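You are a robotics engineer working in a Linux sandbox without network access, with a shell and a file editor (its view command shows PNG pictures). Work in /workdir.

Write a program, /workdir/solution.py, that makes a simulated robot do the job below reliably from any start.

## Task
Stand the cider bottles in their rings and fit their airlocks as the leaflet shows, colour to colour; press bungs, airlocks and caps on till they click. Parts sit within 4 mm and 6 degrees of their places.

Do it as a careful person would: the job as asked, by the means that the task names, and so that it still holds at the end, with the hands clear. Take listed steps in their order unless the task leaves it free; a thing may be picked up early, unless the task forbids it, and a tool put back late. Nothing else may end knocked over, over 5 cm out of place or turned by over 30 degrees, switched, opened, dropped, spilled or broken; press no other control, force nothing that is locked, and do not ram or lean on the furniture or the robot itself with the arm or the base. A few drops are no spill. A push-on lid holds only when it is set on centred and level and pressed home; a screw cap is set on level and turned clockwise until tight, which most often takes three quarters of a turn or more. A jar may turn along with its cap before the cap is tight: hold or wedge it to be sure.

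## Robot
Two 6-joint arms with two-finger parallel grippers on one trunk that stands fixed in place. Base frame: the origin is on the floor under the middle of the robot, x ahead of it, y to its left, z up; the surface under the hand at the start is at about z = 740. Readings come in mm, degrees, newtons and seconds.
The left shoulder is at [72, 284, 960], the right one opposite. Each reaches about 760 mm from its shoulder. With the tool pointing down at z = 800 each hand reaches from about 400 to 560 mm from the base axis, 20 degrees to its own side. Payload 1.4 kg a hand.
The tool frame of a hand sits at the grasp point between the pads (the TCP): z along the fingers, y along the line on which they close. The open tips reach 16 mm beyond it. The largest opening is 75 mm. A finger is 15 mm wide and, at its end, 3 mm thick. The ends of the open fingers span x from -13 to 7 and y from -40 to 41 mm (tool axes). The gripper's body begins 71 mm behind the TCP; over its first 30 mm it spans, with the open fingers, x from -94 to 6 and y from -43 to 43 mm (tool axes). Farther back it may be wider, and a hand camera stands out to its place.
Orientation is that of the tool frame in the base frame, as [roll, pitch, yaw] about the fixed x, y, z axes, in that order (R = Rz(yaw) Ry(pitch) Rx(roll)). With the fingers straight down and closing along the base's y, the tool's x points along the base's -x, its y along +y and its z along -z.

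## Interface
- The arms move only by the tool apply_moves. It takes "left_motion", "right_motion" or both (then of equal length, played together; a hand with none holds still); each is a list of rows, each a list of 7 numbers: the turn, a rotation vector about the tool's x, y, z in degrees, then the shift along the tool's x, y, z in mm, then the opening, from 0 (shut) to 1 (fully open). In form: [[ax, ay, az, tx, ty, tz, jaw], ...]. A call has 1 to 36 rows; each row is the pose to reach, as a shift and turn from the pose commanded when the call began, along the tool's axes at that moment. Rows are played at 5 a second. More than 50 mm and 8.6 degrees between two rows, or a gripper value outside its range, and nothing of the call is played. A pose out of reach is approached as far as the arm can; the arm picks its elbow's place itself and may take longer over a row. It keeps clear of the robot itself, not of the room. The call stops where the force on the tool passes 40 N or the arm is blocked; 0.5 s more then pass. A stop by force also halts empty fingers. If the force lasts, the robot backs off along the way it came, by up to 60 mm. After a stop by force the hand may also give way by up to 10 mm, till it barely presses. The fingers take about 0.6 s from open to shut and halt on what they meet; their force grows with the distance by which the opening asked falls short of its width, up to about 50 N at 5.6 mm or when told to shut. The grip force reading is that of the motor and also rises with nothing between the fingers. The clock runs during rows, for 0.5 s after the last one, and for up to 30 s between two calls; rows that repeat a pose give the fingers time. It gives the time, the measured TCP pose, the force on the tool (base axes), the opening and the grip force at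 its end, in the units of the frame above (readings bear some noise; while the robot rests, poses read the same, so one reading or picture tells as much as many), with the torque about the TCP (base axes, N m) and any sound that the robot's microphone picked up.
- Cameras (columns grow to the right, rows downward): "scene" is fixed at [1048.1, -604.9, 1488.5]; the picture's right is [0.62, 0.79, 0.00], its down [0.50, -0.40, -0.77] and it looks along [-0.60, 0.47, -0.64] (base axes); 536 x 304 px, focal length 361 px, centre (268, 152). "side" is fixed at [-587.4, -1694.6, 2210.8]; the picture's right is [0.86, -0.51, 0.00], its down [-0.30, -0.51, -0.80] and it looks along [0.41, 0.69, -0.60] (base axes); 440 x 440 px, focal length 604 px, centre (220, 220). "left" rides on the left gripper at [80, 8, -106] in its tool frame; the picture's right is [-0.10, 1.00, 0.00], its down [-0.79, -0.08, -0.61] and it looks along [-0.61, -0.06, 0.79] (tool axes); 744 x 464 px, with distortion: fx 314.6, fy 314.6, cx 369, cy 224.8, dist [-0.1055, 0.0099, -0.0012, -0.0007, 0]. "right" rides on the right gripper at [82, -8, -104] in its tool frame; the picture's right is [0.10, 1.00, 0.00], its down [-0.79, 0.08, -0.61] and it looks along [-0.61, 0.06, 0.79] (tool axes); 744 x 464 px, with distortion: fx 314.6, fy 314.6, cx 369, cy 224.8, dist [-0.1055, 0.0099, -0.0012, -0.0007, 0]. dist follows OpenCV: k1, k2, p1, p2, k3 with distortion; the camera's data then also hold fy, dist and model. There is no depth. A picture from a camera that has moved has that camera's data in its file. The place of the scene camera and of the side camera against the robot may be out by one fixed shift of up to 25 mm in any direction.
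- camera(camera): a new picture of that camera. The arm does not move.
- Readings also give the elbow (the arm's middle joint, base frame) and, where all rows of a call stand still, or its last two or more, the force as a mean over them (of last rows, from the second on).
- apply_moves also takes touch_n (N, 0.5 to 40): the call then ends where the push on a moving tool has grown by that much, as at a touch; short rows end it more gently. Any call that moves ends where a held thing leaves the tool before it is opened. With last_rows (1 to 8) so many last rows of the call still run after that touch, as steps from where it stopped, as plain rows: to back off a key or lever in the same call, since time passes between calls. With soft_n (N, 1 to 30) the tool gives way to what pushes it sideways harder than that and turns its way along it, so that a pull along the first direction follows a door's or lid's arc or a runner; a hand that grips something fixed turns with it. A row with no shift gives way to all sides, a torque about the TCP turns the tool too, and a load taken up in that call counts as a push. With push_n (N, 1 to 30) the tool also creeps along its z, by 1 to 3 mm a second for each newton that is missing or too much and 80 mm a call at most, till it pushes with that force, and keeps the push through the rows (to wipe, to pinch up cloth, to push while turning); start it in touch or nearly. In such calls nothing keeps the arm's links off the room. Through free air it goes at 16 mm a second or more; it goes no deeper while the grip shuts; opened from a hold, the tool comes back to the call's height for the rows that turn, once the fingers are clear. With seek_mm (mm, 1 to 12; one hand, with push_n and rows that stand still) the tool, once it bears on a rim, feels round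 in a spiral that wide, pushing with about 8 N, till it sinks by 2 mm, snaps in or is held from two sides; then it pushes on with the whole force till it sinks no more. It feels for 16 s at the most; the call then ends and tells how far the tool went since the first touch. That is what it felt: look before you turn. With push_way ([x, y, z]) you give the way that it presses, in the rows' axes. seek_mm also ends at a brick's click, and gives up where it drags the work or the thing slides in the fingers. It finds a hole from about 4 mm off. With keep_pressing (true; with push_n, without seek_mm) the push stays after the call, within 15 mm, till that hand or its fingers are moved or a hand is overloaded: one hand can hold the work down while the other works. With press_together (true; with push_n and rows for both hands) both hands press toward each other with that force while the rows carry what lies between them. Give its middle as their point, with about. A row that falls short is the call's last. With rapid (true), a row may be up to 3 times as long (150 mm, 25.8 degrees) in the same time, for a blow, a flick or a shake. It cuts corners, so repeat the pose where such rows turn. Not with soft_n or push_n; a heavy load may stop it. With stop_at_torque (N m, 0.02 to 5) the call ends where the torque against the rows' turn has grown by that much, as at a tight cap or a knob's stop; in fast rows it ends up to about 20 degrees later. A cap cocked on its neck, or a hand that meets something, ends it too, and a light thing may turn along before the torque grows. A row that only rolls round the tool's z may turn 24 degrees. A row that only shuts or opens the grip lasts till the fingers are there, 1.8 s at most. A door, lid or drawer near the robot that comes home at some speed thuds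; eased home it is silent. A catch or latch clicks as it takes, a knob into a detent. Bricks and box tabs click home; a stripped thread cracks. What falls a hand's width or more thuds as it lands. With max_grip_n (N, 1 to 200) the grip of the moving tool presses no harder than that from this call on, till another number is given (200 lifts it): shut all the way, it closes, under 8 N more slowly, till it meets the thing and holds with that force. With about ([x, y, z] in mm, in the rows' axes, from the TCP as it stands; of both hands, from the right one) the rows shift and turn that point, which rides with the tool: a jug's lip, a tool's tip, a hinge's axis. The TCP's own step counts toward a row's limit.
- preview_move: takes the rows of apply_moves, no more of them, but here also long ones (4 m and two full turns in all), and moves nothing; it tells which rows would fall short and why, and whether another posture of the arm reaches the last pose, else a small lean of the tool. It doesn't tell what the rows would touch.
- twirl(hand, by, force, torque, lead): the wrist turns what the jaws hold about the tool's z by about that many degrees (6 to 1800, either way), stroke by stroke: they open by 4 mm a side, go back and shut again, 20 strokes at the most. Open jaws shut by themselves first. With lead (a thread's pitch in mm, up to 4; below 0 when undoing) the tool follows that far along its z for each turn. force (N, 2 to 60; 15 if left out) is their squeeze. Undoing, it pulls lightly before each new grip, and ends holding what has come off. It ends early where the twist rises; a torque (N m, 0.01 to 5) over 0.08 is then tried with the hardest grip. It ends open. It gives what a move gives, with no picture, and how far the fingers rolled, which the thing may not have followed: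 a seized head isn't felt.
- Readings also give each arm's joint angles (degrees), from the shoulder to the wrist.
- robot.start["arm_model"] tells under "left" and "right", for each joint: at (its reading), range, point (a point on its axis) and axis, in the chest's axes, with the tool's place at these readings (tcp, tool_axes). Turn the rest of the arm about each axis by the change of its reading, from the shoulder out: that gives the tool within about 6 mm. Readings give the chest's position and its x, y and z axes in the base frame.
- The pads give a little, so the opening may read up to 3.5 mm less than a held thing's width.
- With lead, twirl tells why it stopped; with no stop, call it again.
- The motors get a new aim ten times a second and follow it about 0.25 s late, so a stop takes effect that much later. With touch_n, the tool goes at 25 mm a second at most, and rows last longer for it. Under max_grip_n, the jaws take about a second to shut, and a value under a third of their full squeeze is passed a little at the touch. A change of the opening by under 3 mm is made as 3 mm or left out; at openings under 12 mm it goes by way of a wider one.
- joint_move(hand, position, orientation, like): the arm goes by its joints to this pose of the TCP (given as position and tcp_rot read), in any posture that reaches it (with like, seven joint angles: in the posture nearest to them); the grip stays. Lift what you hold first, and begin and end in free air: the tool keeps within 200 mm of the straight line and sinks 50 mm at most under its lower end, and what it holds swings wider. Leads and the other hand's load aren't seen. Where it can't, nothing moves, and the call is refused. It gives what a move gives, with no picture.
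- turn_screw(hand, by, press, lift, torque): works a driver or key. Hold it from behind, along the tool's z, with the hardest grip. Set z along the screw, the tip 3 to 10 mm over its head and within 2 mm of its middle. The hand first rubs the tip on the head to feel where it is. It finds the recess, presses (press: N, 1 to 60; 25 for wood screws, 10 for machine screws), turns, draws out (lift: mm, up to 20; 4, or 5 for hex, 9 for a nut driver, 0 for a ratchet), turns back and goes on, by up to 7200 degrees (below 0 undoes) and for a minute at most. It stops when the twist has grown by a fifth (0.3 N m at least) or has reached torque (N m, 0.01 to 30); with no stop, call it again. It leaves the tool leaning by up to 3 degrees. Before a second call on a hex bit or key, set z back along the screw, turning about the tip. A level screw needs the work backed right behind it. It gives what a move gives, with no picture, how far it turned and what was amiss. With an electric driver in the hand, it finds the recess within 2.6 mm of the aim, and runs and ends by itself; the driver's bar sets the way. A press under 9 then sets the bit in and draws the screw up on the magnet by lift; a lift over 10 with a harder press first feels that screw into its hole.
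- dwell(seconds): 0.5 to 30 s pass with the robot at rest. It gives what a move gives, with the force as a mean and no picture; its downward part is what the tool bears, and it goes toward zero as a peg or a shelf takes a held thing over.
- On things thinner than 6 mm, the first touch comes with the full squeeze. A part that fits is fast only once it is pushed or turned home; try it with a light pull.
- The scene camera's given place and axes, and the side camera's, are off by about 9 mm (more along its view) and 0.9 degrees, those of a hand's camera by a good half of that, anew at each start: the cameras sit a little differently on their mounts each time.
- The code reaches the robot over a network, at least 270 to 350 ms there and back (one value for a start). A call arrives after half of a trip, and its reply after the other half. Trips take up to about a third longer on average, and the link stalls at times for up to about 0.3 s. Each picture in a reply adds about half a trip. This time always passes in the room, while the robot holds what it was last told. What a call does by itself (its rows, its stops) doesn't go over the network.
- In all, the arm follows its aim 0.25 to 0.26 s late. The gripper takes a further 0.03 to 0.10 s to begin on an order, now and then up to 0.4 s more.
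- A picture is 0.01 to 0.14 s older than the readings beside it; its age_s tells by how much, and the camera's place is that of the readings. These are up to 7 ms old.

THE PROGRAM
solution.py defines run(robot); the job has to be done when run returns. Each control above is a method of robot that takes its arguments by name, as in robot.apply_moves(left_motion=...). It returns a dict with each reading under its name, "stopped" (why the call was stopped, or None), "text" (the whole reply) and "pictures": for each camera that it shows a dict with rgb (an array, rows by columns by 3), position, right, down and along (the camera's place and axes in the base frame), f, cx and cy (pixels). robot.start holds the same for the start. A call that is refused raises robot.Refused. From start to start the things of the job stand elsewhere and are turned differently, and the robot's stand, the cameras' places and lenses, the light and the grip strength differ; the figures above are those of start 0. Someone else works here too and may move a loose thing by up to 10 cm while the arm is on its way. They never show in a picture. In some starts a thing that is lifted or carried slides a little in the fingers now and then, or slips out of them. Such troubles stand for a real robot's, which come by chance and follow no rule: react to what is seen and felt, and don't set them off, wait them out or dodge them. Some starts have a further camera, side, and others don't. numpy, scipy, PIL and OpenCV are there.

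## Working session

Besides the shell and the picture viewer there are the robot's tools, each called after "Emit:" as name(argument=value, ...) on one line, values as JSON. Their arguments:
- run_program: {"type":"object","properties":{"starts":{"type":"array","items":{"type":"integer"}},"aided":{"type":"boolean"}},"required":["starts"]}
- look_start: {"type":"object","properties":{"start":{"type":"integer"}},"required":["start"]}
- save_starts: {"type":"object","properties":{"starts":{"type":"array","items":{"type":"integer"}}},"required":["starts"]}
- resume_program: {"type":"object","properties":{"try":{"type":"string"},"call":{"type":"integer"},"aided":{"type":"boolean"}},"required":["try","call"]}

Start 0 reads:
t: 0.0
left_position: [270.4, -41.8, 971.2]
left_tcp_rot: [-179.9, 0.1, 179.9]
left_contact_force: [-0.7, 0.3, 0.7]
left_ft_torque: [-0.02, 0.01, 0.03]
left_gripper_width: 75.0
left_finger_force: 0.0
left_joint angles: [53.3, 36.3, 0.0, 58.6, 84.9, 90.0, 53.2]
left_elbow: [165.0, 158.9, 1173.1]
right_position: [307.9, -434.6, 971.5]
right_tcp_rot: [-179.8, 0.0, 179.7]
right_contact_force: [-0.8, -0.8, -0.8]
right_ft_torque: [-0.02, -0.05, -0.01]
right_gripper_width: 75.0
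right_finger_force: 0.0
right_joint angles: [-24.7, 10.6, 0.0, 94.9, 74.3, 90.2, -24.4]
right_elbow: [122.2, -329.0, 1219.1]
chest position: [0.1, 0.1, 960.0]
chest axes: [[1.0, 0.0, 0.0], [0.0, 1.0, 0.0], [0.0, 0.0, 1.0]]
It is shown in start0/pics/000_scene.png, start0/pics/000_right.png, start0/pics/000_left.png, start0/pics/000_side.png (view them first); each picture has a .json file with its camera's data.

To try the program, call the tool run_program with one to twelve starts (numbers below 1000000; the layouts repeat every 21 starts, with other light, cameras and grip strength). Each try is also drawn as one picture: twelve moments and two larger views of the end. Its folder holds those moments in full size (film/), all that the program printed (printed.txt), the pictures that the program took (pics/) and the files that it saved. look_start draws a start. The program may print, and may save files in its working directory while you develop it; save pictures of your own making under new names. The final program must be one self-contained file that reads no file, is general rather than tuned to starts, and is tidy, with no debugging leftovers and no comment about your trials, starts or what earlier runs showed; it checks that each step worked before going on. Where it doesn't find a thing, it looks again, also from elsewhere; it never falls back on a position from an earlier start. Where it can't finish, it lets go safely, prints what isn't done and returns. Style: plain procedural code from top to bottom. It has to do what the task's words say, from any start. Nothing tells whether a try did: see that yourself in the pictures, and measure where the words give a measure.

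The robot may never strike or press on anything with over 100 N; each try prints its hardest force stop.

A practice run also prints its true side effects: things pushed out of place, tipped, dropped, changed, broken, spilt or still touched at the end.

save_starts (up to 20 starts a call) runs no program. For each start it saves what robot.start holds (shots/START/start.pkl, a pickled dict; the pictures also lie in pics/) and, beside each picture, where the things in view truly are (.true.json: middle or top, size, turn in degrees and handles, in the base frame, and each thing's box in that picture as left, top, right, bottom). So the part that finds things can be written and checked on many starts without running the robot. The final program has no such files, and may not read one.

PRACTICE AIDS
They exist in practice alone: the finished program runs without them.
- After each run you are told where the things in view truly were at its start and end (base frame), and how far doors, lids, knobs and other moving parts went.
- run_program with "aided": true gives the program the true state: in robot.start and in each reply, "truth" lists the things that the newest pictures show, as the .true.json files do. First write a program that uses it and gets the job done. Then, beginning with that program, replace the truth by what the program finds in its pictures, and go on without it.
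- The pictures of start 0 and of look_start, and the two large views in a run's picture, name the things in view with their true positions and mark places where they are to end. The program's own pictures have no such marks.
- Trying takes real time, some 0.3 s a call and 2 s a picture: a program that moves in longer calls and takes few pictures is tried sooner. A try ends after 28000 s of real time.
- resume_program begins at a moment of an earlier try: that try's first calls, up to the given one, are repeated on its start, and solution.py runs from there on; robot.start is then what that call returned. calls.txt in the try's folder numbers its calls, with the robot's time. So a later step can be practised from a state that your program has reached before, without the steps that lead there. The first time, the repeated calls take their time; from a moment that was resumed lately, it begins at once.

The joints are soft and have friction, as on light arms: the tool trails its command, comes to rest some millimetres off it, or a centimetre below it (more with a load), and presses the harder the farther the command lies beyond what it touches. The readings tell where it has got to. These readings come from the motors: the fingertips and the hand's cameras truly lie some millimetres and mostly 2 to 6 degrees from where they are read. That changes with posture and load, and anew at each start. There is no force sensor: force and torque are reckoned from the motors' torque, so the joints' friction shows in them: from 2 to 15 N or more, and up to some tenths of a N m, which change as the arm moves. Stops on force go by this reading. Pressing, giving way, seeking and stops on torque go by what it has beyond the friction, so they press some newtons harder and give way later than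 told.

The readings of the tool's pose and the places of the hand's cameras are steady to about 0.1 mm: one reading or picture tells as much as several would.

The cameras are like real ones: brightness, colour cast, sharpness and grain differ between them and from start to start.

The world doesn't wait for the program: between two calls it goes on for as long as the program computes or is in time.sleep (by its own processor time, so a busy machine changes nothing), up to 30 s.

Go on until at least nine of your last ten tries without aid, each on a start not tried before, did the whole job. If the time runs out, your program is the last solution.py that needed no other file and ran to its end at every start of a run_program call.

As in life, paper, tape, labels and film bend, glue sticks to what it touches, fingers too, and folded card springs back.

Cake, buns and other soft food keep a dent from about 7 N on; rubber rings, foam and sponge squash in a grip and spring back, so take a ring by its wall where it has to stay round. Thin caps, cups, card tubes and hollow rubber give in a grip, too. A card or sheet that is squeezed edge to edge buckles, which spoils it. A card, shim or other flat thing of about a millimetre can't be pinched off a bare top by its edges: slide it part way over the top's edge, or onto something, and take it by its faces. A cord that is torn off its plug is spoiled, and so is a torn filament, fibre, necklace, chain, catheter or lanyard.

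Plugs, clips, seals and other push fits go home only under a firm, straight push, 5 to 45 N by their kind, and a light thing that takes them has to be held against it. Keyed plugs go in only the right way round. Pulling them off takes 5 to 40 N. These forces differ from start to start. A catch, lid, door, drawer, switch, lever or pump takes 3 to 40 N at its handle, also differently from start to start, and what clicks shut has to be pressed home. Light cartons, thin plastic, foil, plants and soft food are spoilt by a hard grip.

```bash
cd /workdir; ls -laR . | head -50; cat start0/pics/*.json; nproc; python3 -c "import sys, numpy, scipy, cv2; print(sys.version, numpy.__version__, scipy.__version__, cv2.__version__)"
```

```text
.:
total 16
drwxr-xr-x  4 agent agent 4096 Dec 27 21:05 .
drwxr-xr-x 22 root  root  4096 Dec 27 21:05 ..
drwxr-xr-x  2 agent agent 4096 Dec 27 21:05 pics
drwxr-xr-x  3 agent agent 4096 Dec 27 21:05 start0

./pics:
total 8
drwxr-xr-x 2 agent agent 4096 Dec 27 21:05 .
drwxr-xr-x 4 agent agent 4096 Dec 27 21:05 ..

./start0:
total 12
drwxr-xr-x 3 agent agent 4096 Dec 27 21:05 .
drwxr-xr-x 4 agent agent 4096 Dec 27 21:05 ..
drwxr-xr-x 2 agent agent 4096 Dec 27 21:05 pics

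./start0/pics:
total 1600
drwxr-xr-x 2 agent agent   4096 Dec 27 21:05 .
drwxr-xr-x 3 agent agent   4096 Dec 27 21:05 ..
-rw-r--r-- 1 agent agent    278 Jan  1  1970 000_left.json
-rw-r--r-- 1 agent agent 449950 Jan  1  1970 000_left.png
-rw-r--r-- 1 agent agent    276 Jan  1  1970 000_right.json
-rw-r--r-- 1 agent agent 531093 Jan  1  1970 000_right.png
-rw-r--r-- 1 agent agent    195 Jan  1  1970 000_scene.json
-rw-r--r-- 1 agent agent 289707 Jan  1  1970 000_scene.png
-rw-r--r-- 1 agent agent    198 Jan  1  1970 000_side.json
-rw-r--r-- 1 agent agent 337385 Jan  1  1970 000_side.png
{"position": [190.6, -33.8, 1078.6], "right": [0.0984, 0.9952, -0.0018], "down": [0.7858, -0.0765, 0.6138], "along": [0.6107, -0.0618, -0.7894], "f": 314.6, "cx": 369.0, "cy": 224.8, "fy": 314.6, "dist": [-0.1055, 0.0099, -0.0012, -0.0007, 0], "model": "radial", "age_s": 0.026}{"position": [226.1, -442.7, 1076.0], "right": [-0.0938, 0.9955, -0.0037], "down": [0.7868, 0.0765, 0.6125], "along": [0.61, 0.0545, -0.7905], "f": 314.6, "cx": 369.0, "cy": 224.8, "fy": 314.6, "dist": [-0.1055, 0.0099, -0.0012, -0.0007, 0], "model": "radial", "age_s": 0.049}{"position": [1048.1, -604.9, 1488.5], "right": [0.617, 0.787, 0.0], "down": [0.5041, -0.3952, -0.7679], "along": [-0.6043, 0.4738, -0.6405], "f": 361.1, "cx": 268.0, "cy": 152.0, "age_s": 0.068}{"position": [-587.4, -1694.6, 2210.8], "right": [0.8604, -0.5097, 0.0], "down": [-0.3041, -0.5134, -0.8025], "along": [0.409, 0.6904, -0.5967], "f": 604.4, "cx": 220.0, "cy": 220.0, "age_s": 0.099}2
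3.13.15 (main, Aug  5 2026, 12:25:43) [GCC 15.3.0] 2.3.5 1.16.1 4.12.0
```

View /workdir/start0/pics/000_scene.png

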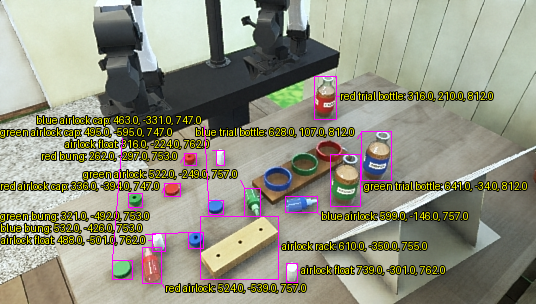

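View /workdir/start0/pics/000_right.png

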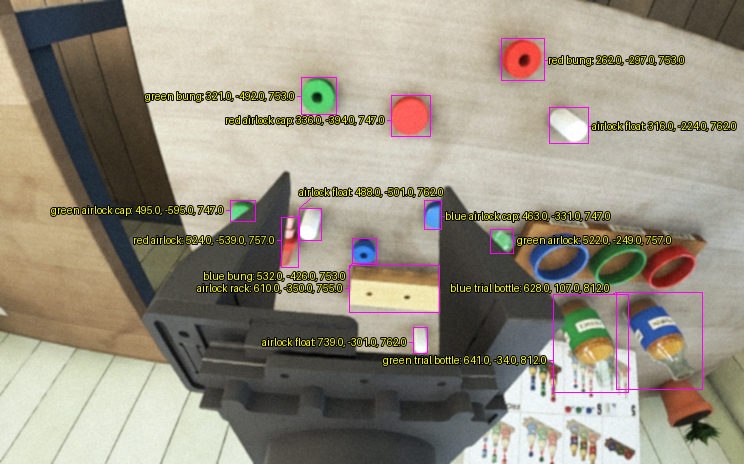

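View /workdir/start0/pics/000_left.png

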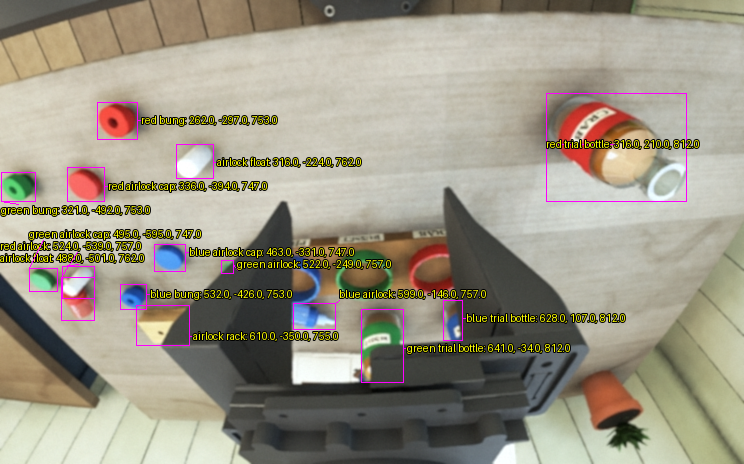

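View /workdir/start0/pics/000_side.png

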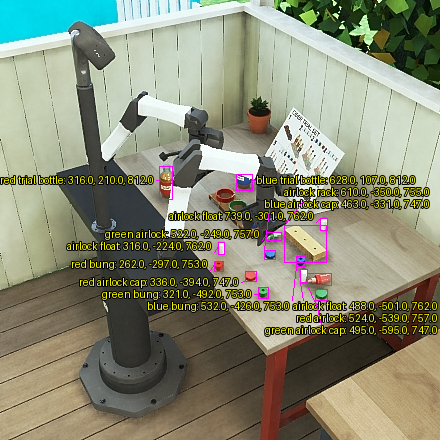

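Emit:
save_starts(starts=[0,1,2,3,4,5,6,7,8,9,10,11,12,13,14,15,16,17,18,19])

```text
shots/0: start.pkl, pics/000_scene.true.json, pics/000_right.true.json, pics/000_left.true.json, pics/000_side.true.json
shots/1: start.pkl, pics/000_scene.true.json, pics/000_right.true.json, pics/000_left.true.json, pics/000_side.true.json
shots/2: start.pkl, pics/000_scene.true.json, pics/000_right.true.json, pics/000_left.true.json, pics/000_side.true.json
shots/3: start.pkl, pics/000_scene.true.json, pics/000_right.true.json, pics/000_left.true.json, pics/000_side.true.json
shots/4: start.pkl, pics/000_scene.true.json, pics/000_right.true.json, pics/000_left.true.json, pics/000_side.true.json
shots/5: start.pkl, pics/000_scene.true.json, pics/000_right.true.json, pics/000_left.true.json, pics/000_side.true.json
shots/6: start.pkl, pics/000_scene.true.json, pics/000_right.true.json, pics/000_left.true.json, pics/000_side.true.json
shots/7: start.pkl, pics/000_scene.true.json, pics/000_right.true.json, pics/000_left.true.json, pics/000_side.true.json
shots/8: start.pkl, pics/000_scene.true.json, pics/000_right.true.json, pics/000_left.true.json, pics/000_side.true.json
shots/9: start.pkl, pics/000_scene.true.json, pics/000_right.true.json, pics/000_left.true.json, pics/000_side.true.json
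shots/10: start.pkl, pics/000_scene.true.json, pics/000_right.true.json, pics/000_left.true.json, pics/000_side.true.json
shots/11: start.pkl, pics/000_scene.true.json, pics/000_right.true.json, pics/000_left.true.json, pics/000_side.true.json
shots/12: start.pkl, pics/000_scene.true.json, pics/000_right.true.json, pics/000_left.true.json, pics/000_side.true.json
shots/13: start.pkl, pics/000_scene.true.json, pics/000_right.true.json, pics/000_left.true.json, pics/000_side.true.json
shots/14: start.pkl, pics/000_scene.true.json, pics/000_right.true.json, pics/000_left.true.json, pics/000_side.true.json
shots/15: start.pkl, pics/000_scene.true.json, pics/000_right.true.json, pics/000_left.true.json, pics/000_side.true.json
shots/16: start.pkl, pics/000_scene.true.json, pics/000_right.true.json, pics/000_left.true.json, pics/000_side.true.json
shots/17: start.pkl, pics/000_scene.true.json, pics/000_right.true.json, pics/000_left.true.json, pics/000_side.true.json
shots/18: start.pkl, pics/000_scene.true.json, pics/000_right.true.json, pics/000_left.true.json, pics/000_side.true.json
shots/19: start.pkl, pics/000_scene.true.json, pics/000_right.true.json, pics/000_left.true.json, pics/000_side.true.json
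```

Emit:
save_starts(starts=[20,21,22,23,24,25,26,27,28,29,30,31,32,33,34,35,36,37,38,39])

```text
shots/20: start.pkl, pics/000_scene.true.json, pics/000_right.true.json, pics/000_left.true.json, pics/000_side.true.json
shots/21: start.pkl, pics/000_scene.true.json, pics/000_right.true.json, pics/000_left.true.json, pics/000_side.true.json
shots/22: start.pkl, pics/000_scene.true.json, pics/000_right.true.json, pics/000_left.true.json, pics/000_side.true.json
shots/23: start.pkl, pics/000_scene.true.json, pics/000_right.true.json, pics/000_left.true.json, pics/000_side.true.json
shots/24: start.pkl, pics/000_scene.true.json, pics/000_right.true.json, pics/000_left.true.json, pics/000_side.true.json
shots/25: start.pkl, pics/000_scene.true.json, pics/000_right.true.json, pics/000_left.true.json, pics/000_side.true.json
shots/26: start.pkl, pics/000_scene.true.json, pics/000_right.true.json, pics/000_left.true.json, pics/000_side.true.json
shots/27: start.pkl, pics/000_scene.true.json, pics/000_right.true.json, pics/000_left.true.json, pics/000_side.true.json
shots/28: start.pkl, pics/000_scene.true.json, pics/000_right.true.json, pics/000_left.true.json, pics/000_side.true.json
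shots/29: start.pkl, pics/000_scene.true.json, pics/000_right.true.json, pics/000_left.true.json, pics/000_side.true.json
shots/30: start.pkl, pics/000_scene.true.json, pics/000_right.true.json, pics/000_left.true.json, pics/000_side.true.json
shots/31: start.pkl, pics/000_scene.true.json, pics/000_right.true.json, pics/000_left.true.json, pics/000_side.true.json
shots/32: start.pkl, pics/000_scene.true.json, pics/000_right.true.json, pics/000_left.true.json, pics/000_side.true.json
shots/33: start.pkl, pics/000_scene.true.json, pics/000_right.true.json, pics/000_left.true.json, pics/000_side.true.json
shots/34: start.pkl, pics/000_scene.true.json, pics/000_right.true.json, pics/000_left.true.json, pics/000_side.true.json
shots/35: start.pkl, pics/000_scene.true.json, pics/000_right.true.json, pics/000_left.true.json, pics/000_side.true.json
shots/36: start.pkl, pics/000_scene.true.json, pics/000_right.true.json, pics/000_left.true.json, pics/000_side.true.json
shots/37: start.pkl, pics/000_scene.true.json, pics/000_right.true.json, pics/000_left.true.json, pics/000_side.true.json
shots/38: start.pkl, pics/000_scene.true.json, pics/000_right.true.json, pics/000_left.true.json, pics/000_side.true.json
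shots/39: start.pkl, pics/000_scene.true.json, pics/000_right.true.json, pics/000_left.true.json, pics/000_side.true.json
```

```bash
cd /workdir; ls shots/0 shots/0/pics; cat shots/0/pics/000_scene.true.json; python3 -c "
import pickle
d=pickle.load(open('shots/0/start.pkl','rb'))
for k,v in d.items():
    if k=='pictures':
        for c,p in v.items(): print(c,{a:(b if a!='rgb' else b.shape) for a,b in p.items()})
    else: print(k,repr(v))
"
```

```text
shots/0:
pics
start.pkl

shots/0/pics:
000_left.json
000_left.png
000_left.true.json
000_right.json
000_right.png
000_right.true.json
000_scene.json
000_scene.png
000_scene.true.json
000_side.json
000_side.png
000_side.true.json
{"time_s": 0.0, "things": [{"name": "red trial bottle", "centre": [316.0, 210.0, 812.0], "size": [66.0, 66.0, 145.0], "yaw": -42.0, "tilt": 0, "foot_top_z": [740.0, 885.0], "box": [314, 76, 336, 119]}, {"name": "airlock float", "centre": [316.0, -224.0, 762.0], "size": [22.0, 22.0, 44.0], "yaw": 169.0, "tilt": 0, "foot_top_z": [740.0, 784.0], "box": [216, 150, 224, 165]}, {"name": "green trial bottle", "centre": [641.0, -34.0, 812.0], "size": [66.0, 66.0, 145.0], "yaw": 47.0, "tilt": 0, "foot_top_z": [740.0, 885.0], "box": [330, 154, 360, 206]}, {"name": "airlock float", "centre": [488.0, -501.0, 762.0], "size": [22.0, 22.0, 44.0], "yaw": 174.0, "tilt": 0, "foot_top_z": [740.0, 784.0], "box": [152, 233, 165, 251]}, {"name": "blue trial bottle", "centre": [628.0, 107.0, 812.0], "size": [66.0, 66.0, 145.0], "yaw": 46.0, "tilt": 0, "foot_top_z": [740.0, 885.0], "box": [361, 131, 391, 180]}, {"name": "airlock float", "centre": [739.0, -301.0, 762.0], "size": [22.0, 22.0, 44.0], "yaw": -62.0, "tilt": 0, "foot_top_z": [740.0, 784.0], "box": [286, 263, 297, 282]}, {"name": "red bung", "centre": [262.0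, -297.0, 753.0], "size": [34.0, 34.0, 26.0], "yaw": -41.0, "tilt": 0, "foot_top_z": [740.0, 766.0], "box": [184, 153, 196, 165]}, {"name": "red airlock", "centre": [524.0, -539.0, 757.0], "size": [34.0, 34.0, 82.0], "yaw": 75.0, "tilt": 91, "foot_top_z": [732.0, 781.0], "box": [142, 247, 161, 283]}, {"name": "red airlock cap", "centre": [336.0, -394.0, 747.0], "size": [40.0, 40.0, 14.0], "yaw": -163.0, "tilt": 0, "foot_top_z": [740.0, 754.0], "box": [164, 183, 180, 196]}, {"name": "green bung", "centre": [321.0, -492.0, 753.0], "size": [34.0, 34.0, 26.0], "yaw": -78.0, "tilt": 0, "foot_top_z": [740.0, 766.0], "box": [128, 193, 142, 207]}, {"name": "green airlock", "centre": [522.0, -249.0, 757.0], "size": [34.0, 34.0, 82.0], "yaw": -110.0, "tilt": 90, "foot_top_z": [733.0, 780.0], "box": [244, 188, 260, 216]}, {"name": "green airlock cap", "centre": [495.0, -595.0, 747.0], "size": [40.0, 40.0, 14.0], "yaw": 54.0, "tilt": 0, "foot_top_z": [740.0, 754.0], "box": [112, 260, 132, 279]}, {"name": "blue bung", "centre": [532.0, -426.0, 753.0], "size": [34.0, 34.0, 26.0], "yaw": -126.0, "tilt": 0, "foot_top_z": [740.0, 766.0], "box": [188, 232, 203, 248]}, {"name": "blue airlock", "centre": [599.0, -146.0, 757.0], "size": [34.0, 34.0, 82.0], "yaw": -10.0, "tilt": 90, "foot_top_z": [740.0, 774.0], "box": [285, 196, 317, 212]}, {"name": "blue airlock cap", "centre": [463.0, -331.0, 747.0], "size": [40.0, 40.0, 14.0], "yaw": 29.0, "tilt": 0, "foot_top_z": [740.0, 754.0], "box": [208, 200, 223, 214]}, {"name": "airlock rack", "centre": [610.0, -350.0, 755.0], "size": [180.0, 60.0, 30.0], "yaw": -90.0, "tilt": 0, "foot_top_z": [740.0, 770.0], "box": [200, 216, 278, 279]}]}stopped None
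text 't: 0.0\nleft_position: [270.4, -41.8, 971.2]\nleft_tcp_rot: [-179.9, 0.1, 179.9]\nleft_contact_force: [-0.7, 0.3, 0.7]\nleft_ft_torque: [-0.02, 0.01, 0.03]\nleft_gripper_width: 75.0\nleft_finger_force: 0.0\nleft_joint angles: [53.3, 36.3, 0.0, 58.6, 84.9, 90.0, 53.2]\nleft_elbow: [165.0, 158.9, 1173.1]\nright_position: [307.9, -434.6, 971.5]\nright_tcp_rot: [-179.8, 0.0, 179.7]\nright_contact_force: [-0.8, -0.8, -0.8]\nright_ft_torque: [-0.02, -0.05, -0.01]\nright_gripper_width: 75.0\nright_finger_force: 0.0\nright_joint angles: [-24.7, 10.6, 0.0, 94.9, 74.3, 90.2, -24.4]\nright_elbow: [122.2, -329.0, 1219.1]\nchest position: [0.1, 0.1, 960.0]\nchest axes: [[1.0, 0.0, 0.0], [0.0, 1.0, 0.0], [0.0, 0.0, 1.0]]'
t 0.0
left_position [270.4, -41.8, 971.2]
left_tcp_rot [-179.9, 0.1, 179.9]
left_contact_force [-0.7, 0.3, 0.7]
left_ft_torque [-0.02, 0.01, 0.03]
left_gripper_width 75.0
left_finger_force 0.0
left_joint angles [53.3, 36.3, 0.0, 58.6, 84.9, 90.0, 53.2]
left_elbow [165.0, 158.9, 1173.1]
right_position [307.9, -434.6, 971.5]
right_tcp_rot [-179.8, 0.0, 179.7]
right_contact_force [-0.8, -0.8, -0.8]
right_ft_torque [-0.02, -0.05, -0.01]
right_gripper_width 75.0
right_finger_force 0.0
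right_joint angles [-24.7, 10.6, 0.0, 94.9, 74.3, 90.2, -24.4]
right_elbow [122.2, -329.0, 1219.1]
chest position [0.1, 0.1, 960.0]
chest axes [[1.0, 0.0, 0.0], [0.0, 1.0, 0.0], [0.0, 0.0, 1.0]]
scene {'position': array([1048.1, -604.9, 1488.5]), 'right': array([0.617, 0.787, 0.   ]), 'down': array([ 0.5041, -0.3952, -0.7679]), 'along': array([-0.6043,  0.4738, -0.6405]), 'f': 361.1, 'cx': 268.0, 'cy': 152.0, 'age_s': 0.068, 'rgb': (304, 536, 3)}
right {'position': array([ 226.1, -442.7, 1076. ]), 'right': array([-0.0938,  0.9955, -0.0037]), 'down': array([0.7868, 0.0765, 0.6125]), 'along': array([ 0.61  ,  0.0545, -0.7905]), 'f': 314.6, 'cx': 369.0, 'cy': 224.8, 'fy': 314.6, 'dist': array([-0.1055,  0.0099, -0.0012, -0.0007,  0.    ]), 'model': 'radial', 'age_s': 0.049, 'rgb': (464, 744, 3)}
left {'position': array([ 190.6,  -33.8, 1078.6]), 'right': array([ 0.0984,  0.9952, -0.0018]), 'down': array([ 0.7858, -0.0765,  0.6138]), 'along': array([ 0.6107, -0.0618, -0.7894]), 'f': 314.6, 'cx': 369.0, 'cy': 224.8, 'fy': 314.6, 'dist': array([-0.1055,  0.0099, -0.0012, -0.0007,  0.    ]), 'model': 'radial', 'age_s': 0.026, 'rgb': (464, 744, 3)}
side {'position': array([ -587.4, -1694.6,  2210.8]), 'right': array([ 0.8604, -0.5097,  0.    ]), 'down': array([-0.3041, -0.5134, -0.8025]), 'along': array([ 0.409 ,  0.6904, -0.5967]), 'f': 604.4, 'cx': 220.0, 'cy': 220.0, 'age_s': 0.099, 'rgb': (440, 440, 3)}
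arm_model {'left': {'at': [53.32, 36.28, 0.0, 58.61, 84.93, 90.01, 53.24], 'range': [[-148.0, 173.0], [-88.0, 118.0], [0.0, 0.0], [2.0, 175.0], [-88.0, 88.0], [2.0, 178.0], [-118.0, 118.0]], 'point': [[60.0, 300.0, -40.9], [71.9, 283.9, 0.0], [71.9, 283.9, 0.0], [165.2, 158.7, 212.8], [314.1, -41.2, 251.7], [337.9, -73.1, 177.8], [314.3, -41.5, 142.4]], 'axis': [[0.0, 0.0, -1.0], [0.802, 0.5973, 0.0], [0.0, 0.0, 0.0], [0.802, 0.5973, 0.0], [0.802, 0.5973, 0.0], [0.5973, -0.802, 0.0031], [-0.002, 0.0024, 1.0]], 'slides': [False, False, False, False, False, False, False], 'tcp': [270.6, -41.7, 11.3], 'tool_axes': [[-1.0, 0.0014, -0.002], [0.0014, 1.0, -0.0024], [0.002, -0.0024, -1.0]]}, 'right': {'at': [-24.7, 10.64, 0.0, 94.88, 74.34, 90.2, -24.45], 'range': [[-148.0, 173.0], [-88.0, 118.0], [0.0, 0.0], [2.0, 175.0], [-88.0, 88.0], [2.0, 178.0], [-118.0, 118.0]], 'point': [[60.0, -300.0, -40.9], [78.2, -308.3, 0.0], [78.2, -308.3, 0.0], [122.5, -328.7, 259.5], [351.5, -434.0, 251.7], [387.6, -450.6, 177.8], [351.7, -434.3, 142.4]], 'axis': [[0.0, 0.0, 1.0], [0.4178, 0.9085, 0.0], [0.0, 0.0, 0.0], [0.4178, 0.9085, 0.0], [0.4178, 0.9085, 0.0], [-0.9085, 0.4178, -0.0023], [0.0006, -0.0042, -1.0]], 'slides': [False, False, False, False, False, False, False], 'tcp': [307.8, -434.6, 11.4], 'tool_axes': [[-1.0, 0.0044, -0.0006], [0.0044, 1.0, -0.0042], [0.0006, -0.0042, -1.0]]}}
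```

```bash
cd /workdir; mkdir -p view; python3 -c "
from PIL import Image
import pickle, numpy as np
for c,s in (('scene',3),('side',3),('left',2),('right',2)):
    d=pickle.load(open('shots/0/start.pkl','rb'))
    im=Image.fromarray(d['pictures'][c]['rgb']); im=im.resize((im.width*s,im.height*s),Image.LANCZOS); im.save(f'view/s0_{c}.png')
"
for i in $(seq 0 39); do python3 -c "
import pickle
d=pickle.load(open('shots/$i/start.pkl','rb'))
print($i,list(d['pictures']),d['left_position'],d['right_position'],d['pictures']['scene']['position'],d['pictures']['scene']['f'],d['pictures']['scene']['rgb'].shape,d['pictures']['left']['rgb'].shape,d['pictures']['left']['f'],d['chest position'])
"; done
```

```text
0 ['scene', 'right', 'left', 'side'] [270.4, -41.8, 971.2] [307.9, -434.6, 971.5] [1048.1 -604.9 1488.5] 361.1 (304, 536, 3) (464, 744, 3) 314.6 [0.1, 0.1, 960.0]
1 ['scene', 'right', 'left', 'side'] [320.6, 95.6, 971.1] [242.9, -481.8, 970.9] [ -28.9  842.2 2265.5] 417.6 (304, 536, 3) (464, 744, 3) 314.6 [-0.1, -0.0, 959.9]
2 ['scene', 'right', 'left', 'side'] [228.8, 498.5, 970.9] [285.8, -421.8, 970.5] [ 209.5 -503.  1636.6] 243.1 (304, 536, 3) (464, 744, 3) 314.6 [0.0, 0.1, 960.1]
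3 ['scene', 'right', 'left', 'side'] [301.9, 142.9, 971.3] [251.5, -473.5, 970.5] [ 792.3 -651.9 1500.4] 300.6 (304, 536, 3) (464, 744, 3) 314.6 [-0.1, -0.0, 960.2]
4 ['scene', 'right', 'left', 'side'] [158.6, 540.4, 998.6] [272.6, 19.2, 971.5] [ 474.9 -328.  1532.8] 314.7 (304, 536, 3) (464, 744, 3) 314.6 [-0.2, 0.1, 960.0]
5 ['scene', 'right', 'left', 'side'] [352.1, 238.0, 971.0] [280.2, -430.9, 968.5] [  84.4 -370.6 1713.7] 264.6 (304, 536, 3) (464, 744, 3) 314.6 [0.0, 0.1, 959.9]
6 ['scene', 'right', 'left', 'side'] [291.5, 411.2, 969.3] [328.3, -265.9, 1005.6] [ 336.5  602.  1708. ] 296.7 (304, 536, 3) (464, 744, 3) 314.6 [-0.0, 0.0, 960.1]
7 ['scene', 'right', 'left', 'side'] [308.0, 247.1, 970.9] [286.6, -420.6, 969.8] [  97.5 -409.7 1746.7] 281.0 (304, 536, 3) (464, 744, 3) 314.6 [-0.0, 0.0, 960.0]
8 ['scene', 'right', 'left', 'side'] [293.5, 158.9, 1018.2] [277.2, -441.6, 970.3] [ -25.  1402.8 2136.8] 417.6 (304, 536, 3) (464, 744, 3) 314.6 [0.1, 0.0, 960.1]
9 ['scene', 'right', 'left', 'side'] [269.6, 446.8, 970.4] [335.7, -207.5, 971.2] [ 222.   592.3 1645.2] 276.3 (304, 536, 3) (464, 744, 3) 314.6 [-0.0, -0.2, 959.9]
10 ['scene', 'right', 'left', 'side'] [180.6, 528.9, 971.8] [308.3, -370.1, 969.0] [ 290.1  881.2 1647.3] 310.0 (304, 536, 3) (464, 744, 3) 314.6 [0.0, 0.1, 960.1]
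11 ['scene', 'right', 'left', 'side'] [270.1, 45.1, 971.2] [215.4, -508.5, 995.2] [ 331.2 -770.9 1567.6] 268.7 (304, 536, 3) (464, 744, 3) 314.6 [-0.1, 0.2, 960.1]
12 ['scene', 'right', 'left', 'side'] [270.4, 42.4, 971.0] [327.3, -219.6, 971.2] [ 145.6 1295.2 1887.8] 417.6 (304, 536, 3) (464, 744, 3) 314.6 [0.1, 0.1, 960.1]
13 ['scene', 'right', 'left', 'side'] [307.4, 132.8, 1000.6] [252.8, -473.0, 971.1] [ 986.6 -204.7 1726. ] 318.9 (304, 536, 3) (464, 744, 3) 314.6 [-0.1, 0.0, 959.9]
14 ['scene', 'right', 'left', 'side'] [329.9, 218.8, 971.0] [296.7, -402.1, 969.6] [ 330.1  968.4 1410.6] 386.2 (304, 536, 3) (464, 744, 3) 314.6 [-0.2, -0.1, 960.0]
15 ['scene', 'right', 'left', 'side'] [270.6, 24.3, 971.6] [311.6, -244.4, 1013.6] [  154.5 -1206.   1594.1] 417.6 (304, 536, 3) (464, 744, 3) 314.6 [0.1, -0.1, 960.0]
16 ['scene', 'right', 'left', 'side'] [269.1, 447.4, 969.6] [295.2, -155.8, 971.3] [ 149.5 -400.2 1614.8] 353.6 (304, 536, 3) (464, 744, 3) 314.6 [-0.2, -0.1, 959.9]
17 ['scene', 'right', 'left', 'side'] [325.5, 222.3, 1008.6] [297.9, -400.3, 968.5] [-301.6 1840.9 2179.5] 417.6 (304, 536, 3) (464, 744, 3) 314.6 [-0.1, 0.1, 960.0]
18 ['scene', 'right', 'left', 'side'] [285.6, 425.5, 1011.9] [289.0, -167.6, 1010.0] [ 238.6  546.5 1611.5] 292.6 (304, 536, 3) (464, 744, 3) 314.6 [-0.0, 0.1, 960.1]
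19 ['scene', 'right', 'left', 'side'] [348.4, 185.5, 971.3] [316.8, -105.4, 971.4] [  110.7 -1011.4  2062.1] 417.6 (304, 536, 3) (464, 744, 3) 314.6 [-0.0, 0.1, 960.0]
20 ['scene', 'right', 'left', 'side'] [292.1, 414.1, 1011.2] [347.9, -299.0, 971.0] [ 207.1 -843.2 1415.9] 344.8 (304, 536, 3) (464, 744, 3) 314.6 [0.1, -0.1, 959.9]
21 ['scene', 'right', 'left', 'side'] [272.7, -3.2, 971.6] [317.3, -333.9, 1015.9] [ 960.6 -220.7 1701.4] 341.3 (304, 536, 3) (464, 744, 3) 314.6 [0.1, 0.1, 959.9]
22 ['scene', 'right', 'left', 'side'] [262.9, 76.9, 1006.1] [242.6, -482.5, 1029.9] [ 257.6  841.4 1833.9] 417.6 (304, 536, 3) (464, 744, 3) 314.6 [-0.1, -0.1, 959.9]
23 ['scene', 'right', 'left', 'side'] [227.7, 494.9, 995.3] [270.8, -40.3, 971.2] [1067.6  -89.5 1546.9] 356.1 (304, 536, 3) (464, 744, 3) 314.6 [0.1, -0.1, 960.0]
24 ['scene', 'right', 'left', 'side'] [302.1, 143.8, 971.0] [300.9, -143.9, 1002.5] [1001.  -154.7 1655.1] 335.0 (304, 536, 3) (464, 744, 3) 314.6 [0.0, -0.0, 959.9]
25 ['scene', 'right', 'left', 'side'] [158.0, 544.2, 972.3] [270.4, 41.9, 971.4] [ 665.6 -334.2 1431.4] 318.4 (304, 536, 3) (464, 744, 3) 314.6 [-0.0, 0.1, 960.0]
26 ['scene', 'right', 'left', 'side'] [237.3, 493.4, 970.4] [280.8, -431.4, 968.4] [ 131.3 -452.1 1677.4] 345.5 (304, 536, 3) (464, 744, 3) 314.6 [-0.1, 0.0, 960.3]
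27 ['scene', 'right', 'left', 'side'] [292.2, 411.6, 1006.3] [325.9, -224.1, 971.1] [ 130.4 -685.3 1660.2] 303.3 (304, 536, 3) (464, 744, 3) 314.6 [0.1, 0.1, 960.0]
28 ['scene', 'right', 'left', 'side'] [225.8, 495.2, 1025.0] [285.9, -420.3, 969.9] [ 502.3  987.5 1427.7] 326.7 (304, 536, 3) (464, 744, 3) 314.6 [-0.0, 0.0, 960.0]
29 ['scene', 'right', 'left', 'side'] [348.3, 187.8, 971.0] [278.3, -442.4, 970.4] [ 217.5 1284.2 1716.8] 417.6 (304, 536, 3) (464, 744, 3) 314.6 [-0.0, -0.1, 959.9]
30 ['scene', 'right', 'left', 'side'] [304.8, 137.8, 995.7] [249.9, -475.6, 970.1] [ 355.   790.6 1443.1] 366.9 (304, 536, 3) (464, 744, 3) 314.6 [0.0, -0.1, 960.1]
31 ['scene', 'right', 'left', 'side'] [261.5, 296.9, 971.2] [273.3, -7.9, 971.4] [-211.2 1145.5 1665.2] 417.6 (304, 536, 3) (464, 744, 3) 314.6 [0.0, -0.0, 960.1]
32 ['scene', 'right', 'left', 'side'] [271.8, 33.4, 971.1] [300.6, -256.9, 971.0] [1100.8  -13.1 1652.4] 345.3 (304, 536, 3) (464, 744, 3) 314.6 [-0.2, -0.1, 960.2]
33 ['scene', 'right', 'left', 'side'] [271.6, 34.6, 971.1] [206.5, -508.5, 1028.0] [ 350.7  681.8 1448.6] 344.6 (304, 536, 3) (464, 744, 3) 314.6 [-0.0, 0.0, 959.9]
34 ['scene', 'right', 'left', 'side'] [265.3, 67.2, 971.2] [345.2, -192.9, 971.2] [1002.9 -514.2 1567.4] 325.0 (304, 536, 3) (464, 744, 3) 314.6 [0.2, 0.0, 960.0]
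35 ['scene', 'right', 'left', 'side'] [322.4, 229.8, 971.0] [296.3, -402.2, 969.9] [ 141.7 -477.3 1664.9] 299.3 (304, 536, 3) (464, 744, 3) 314.6 [0.0, 0.1, 960.0]
36 ['scene', 'right', 'left', 'side'] [302.9, 390.8, 991.3] [357.9, -285.1, 971.1] [ 150.1 -965.8 1829.9] 380.8 (304, 536, 3) (464, 744, 3) 314.6 [0.1, 0.1, 960.1]
37 ['scene', 'right', 'left', 'side'] [269.3, 447.5, 969.4] [301.1, -144.5, 971.2] [  47.1 -587.2 1895.2] 417.6 (304, 536, 3) (464, 744, 3) 314.6 [0.2, -0.1, 960.1]
38 ['scene', 'right', 'left', 'side'] [311.1, 243.2, 971.3] [296.4, -399.4, 968.5] [ 954.2 -295.  1643.2] 296.4 (304, 536, 3) (464, 744, 3) 314.6 [0.1, -0.1, 960.2]
39 ['scene', 'right', 'left', 'side'] [287.5, 428.0, 970.3] [326.6, -222.0, 971.3] [1088.8 -312.1 1526.7] 352.9 (304, 536, 3) (464, 744, 3) 314.6 [0.0, 0.2, 960.1]
```

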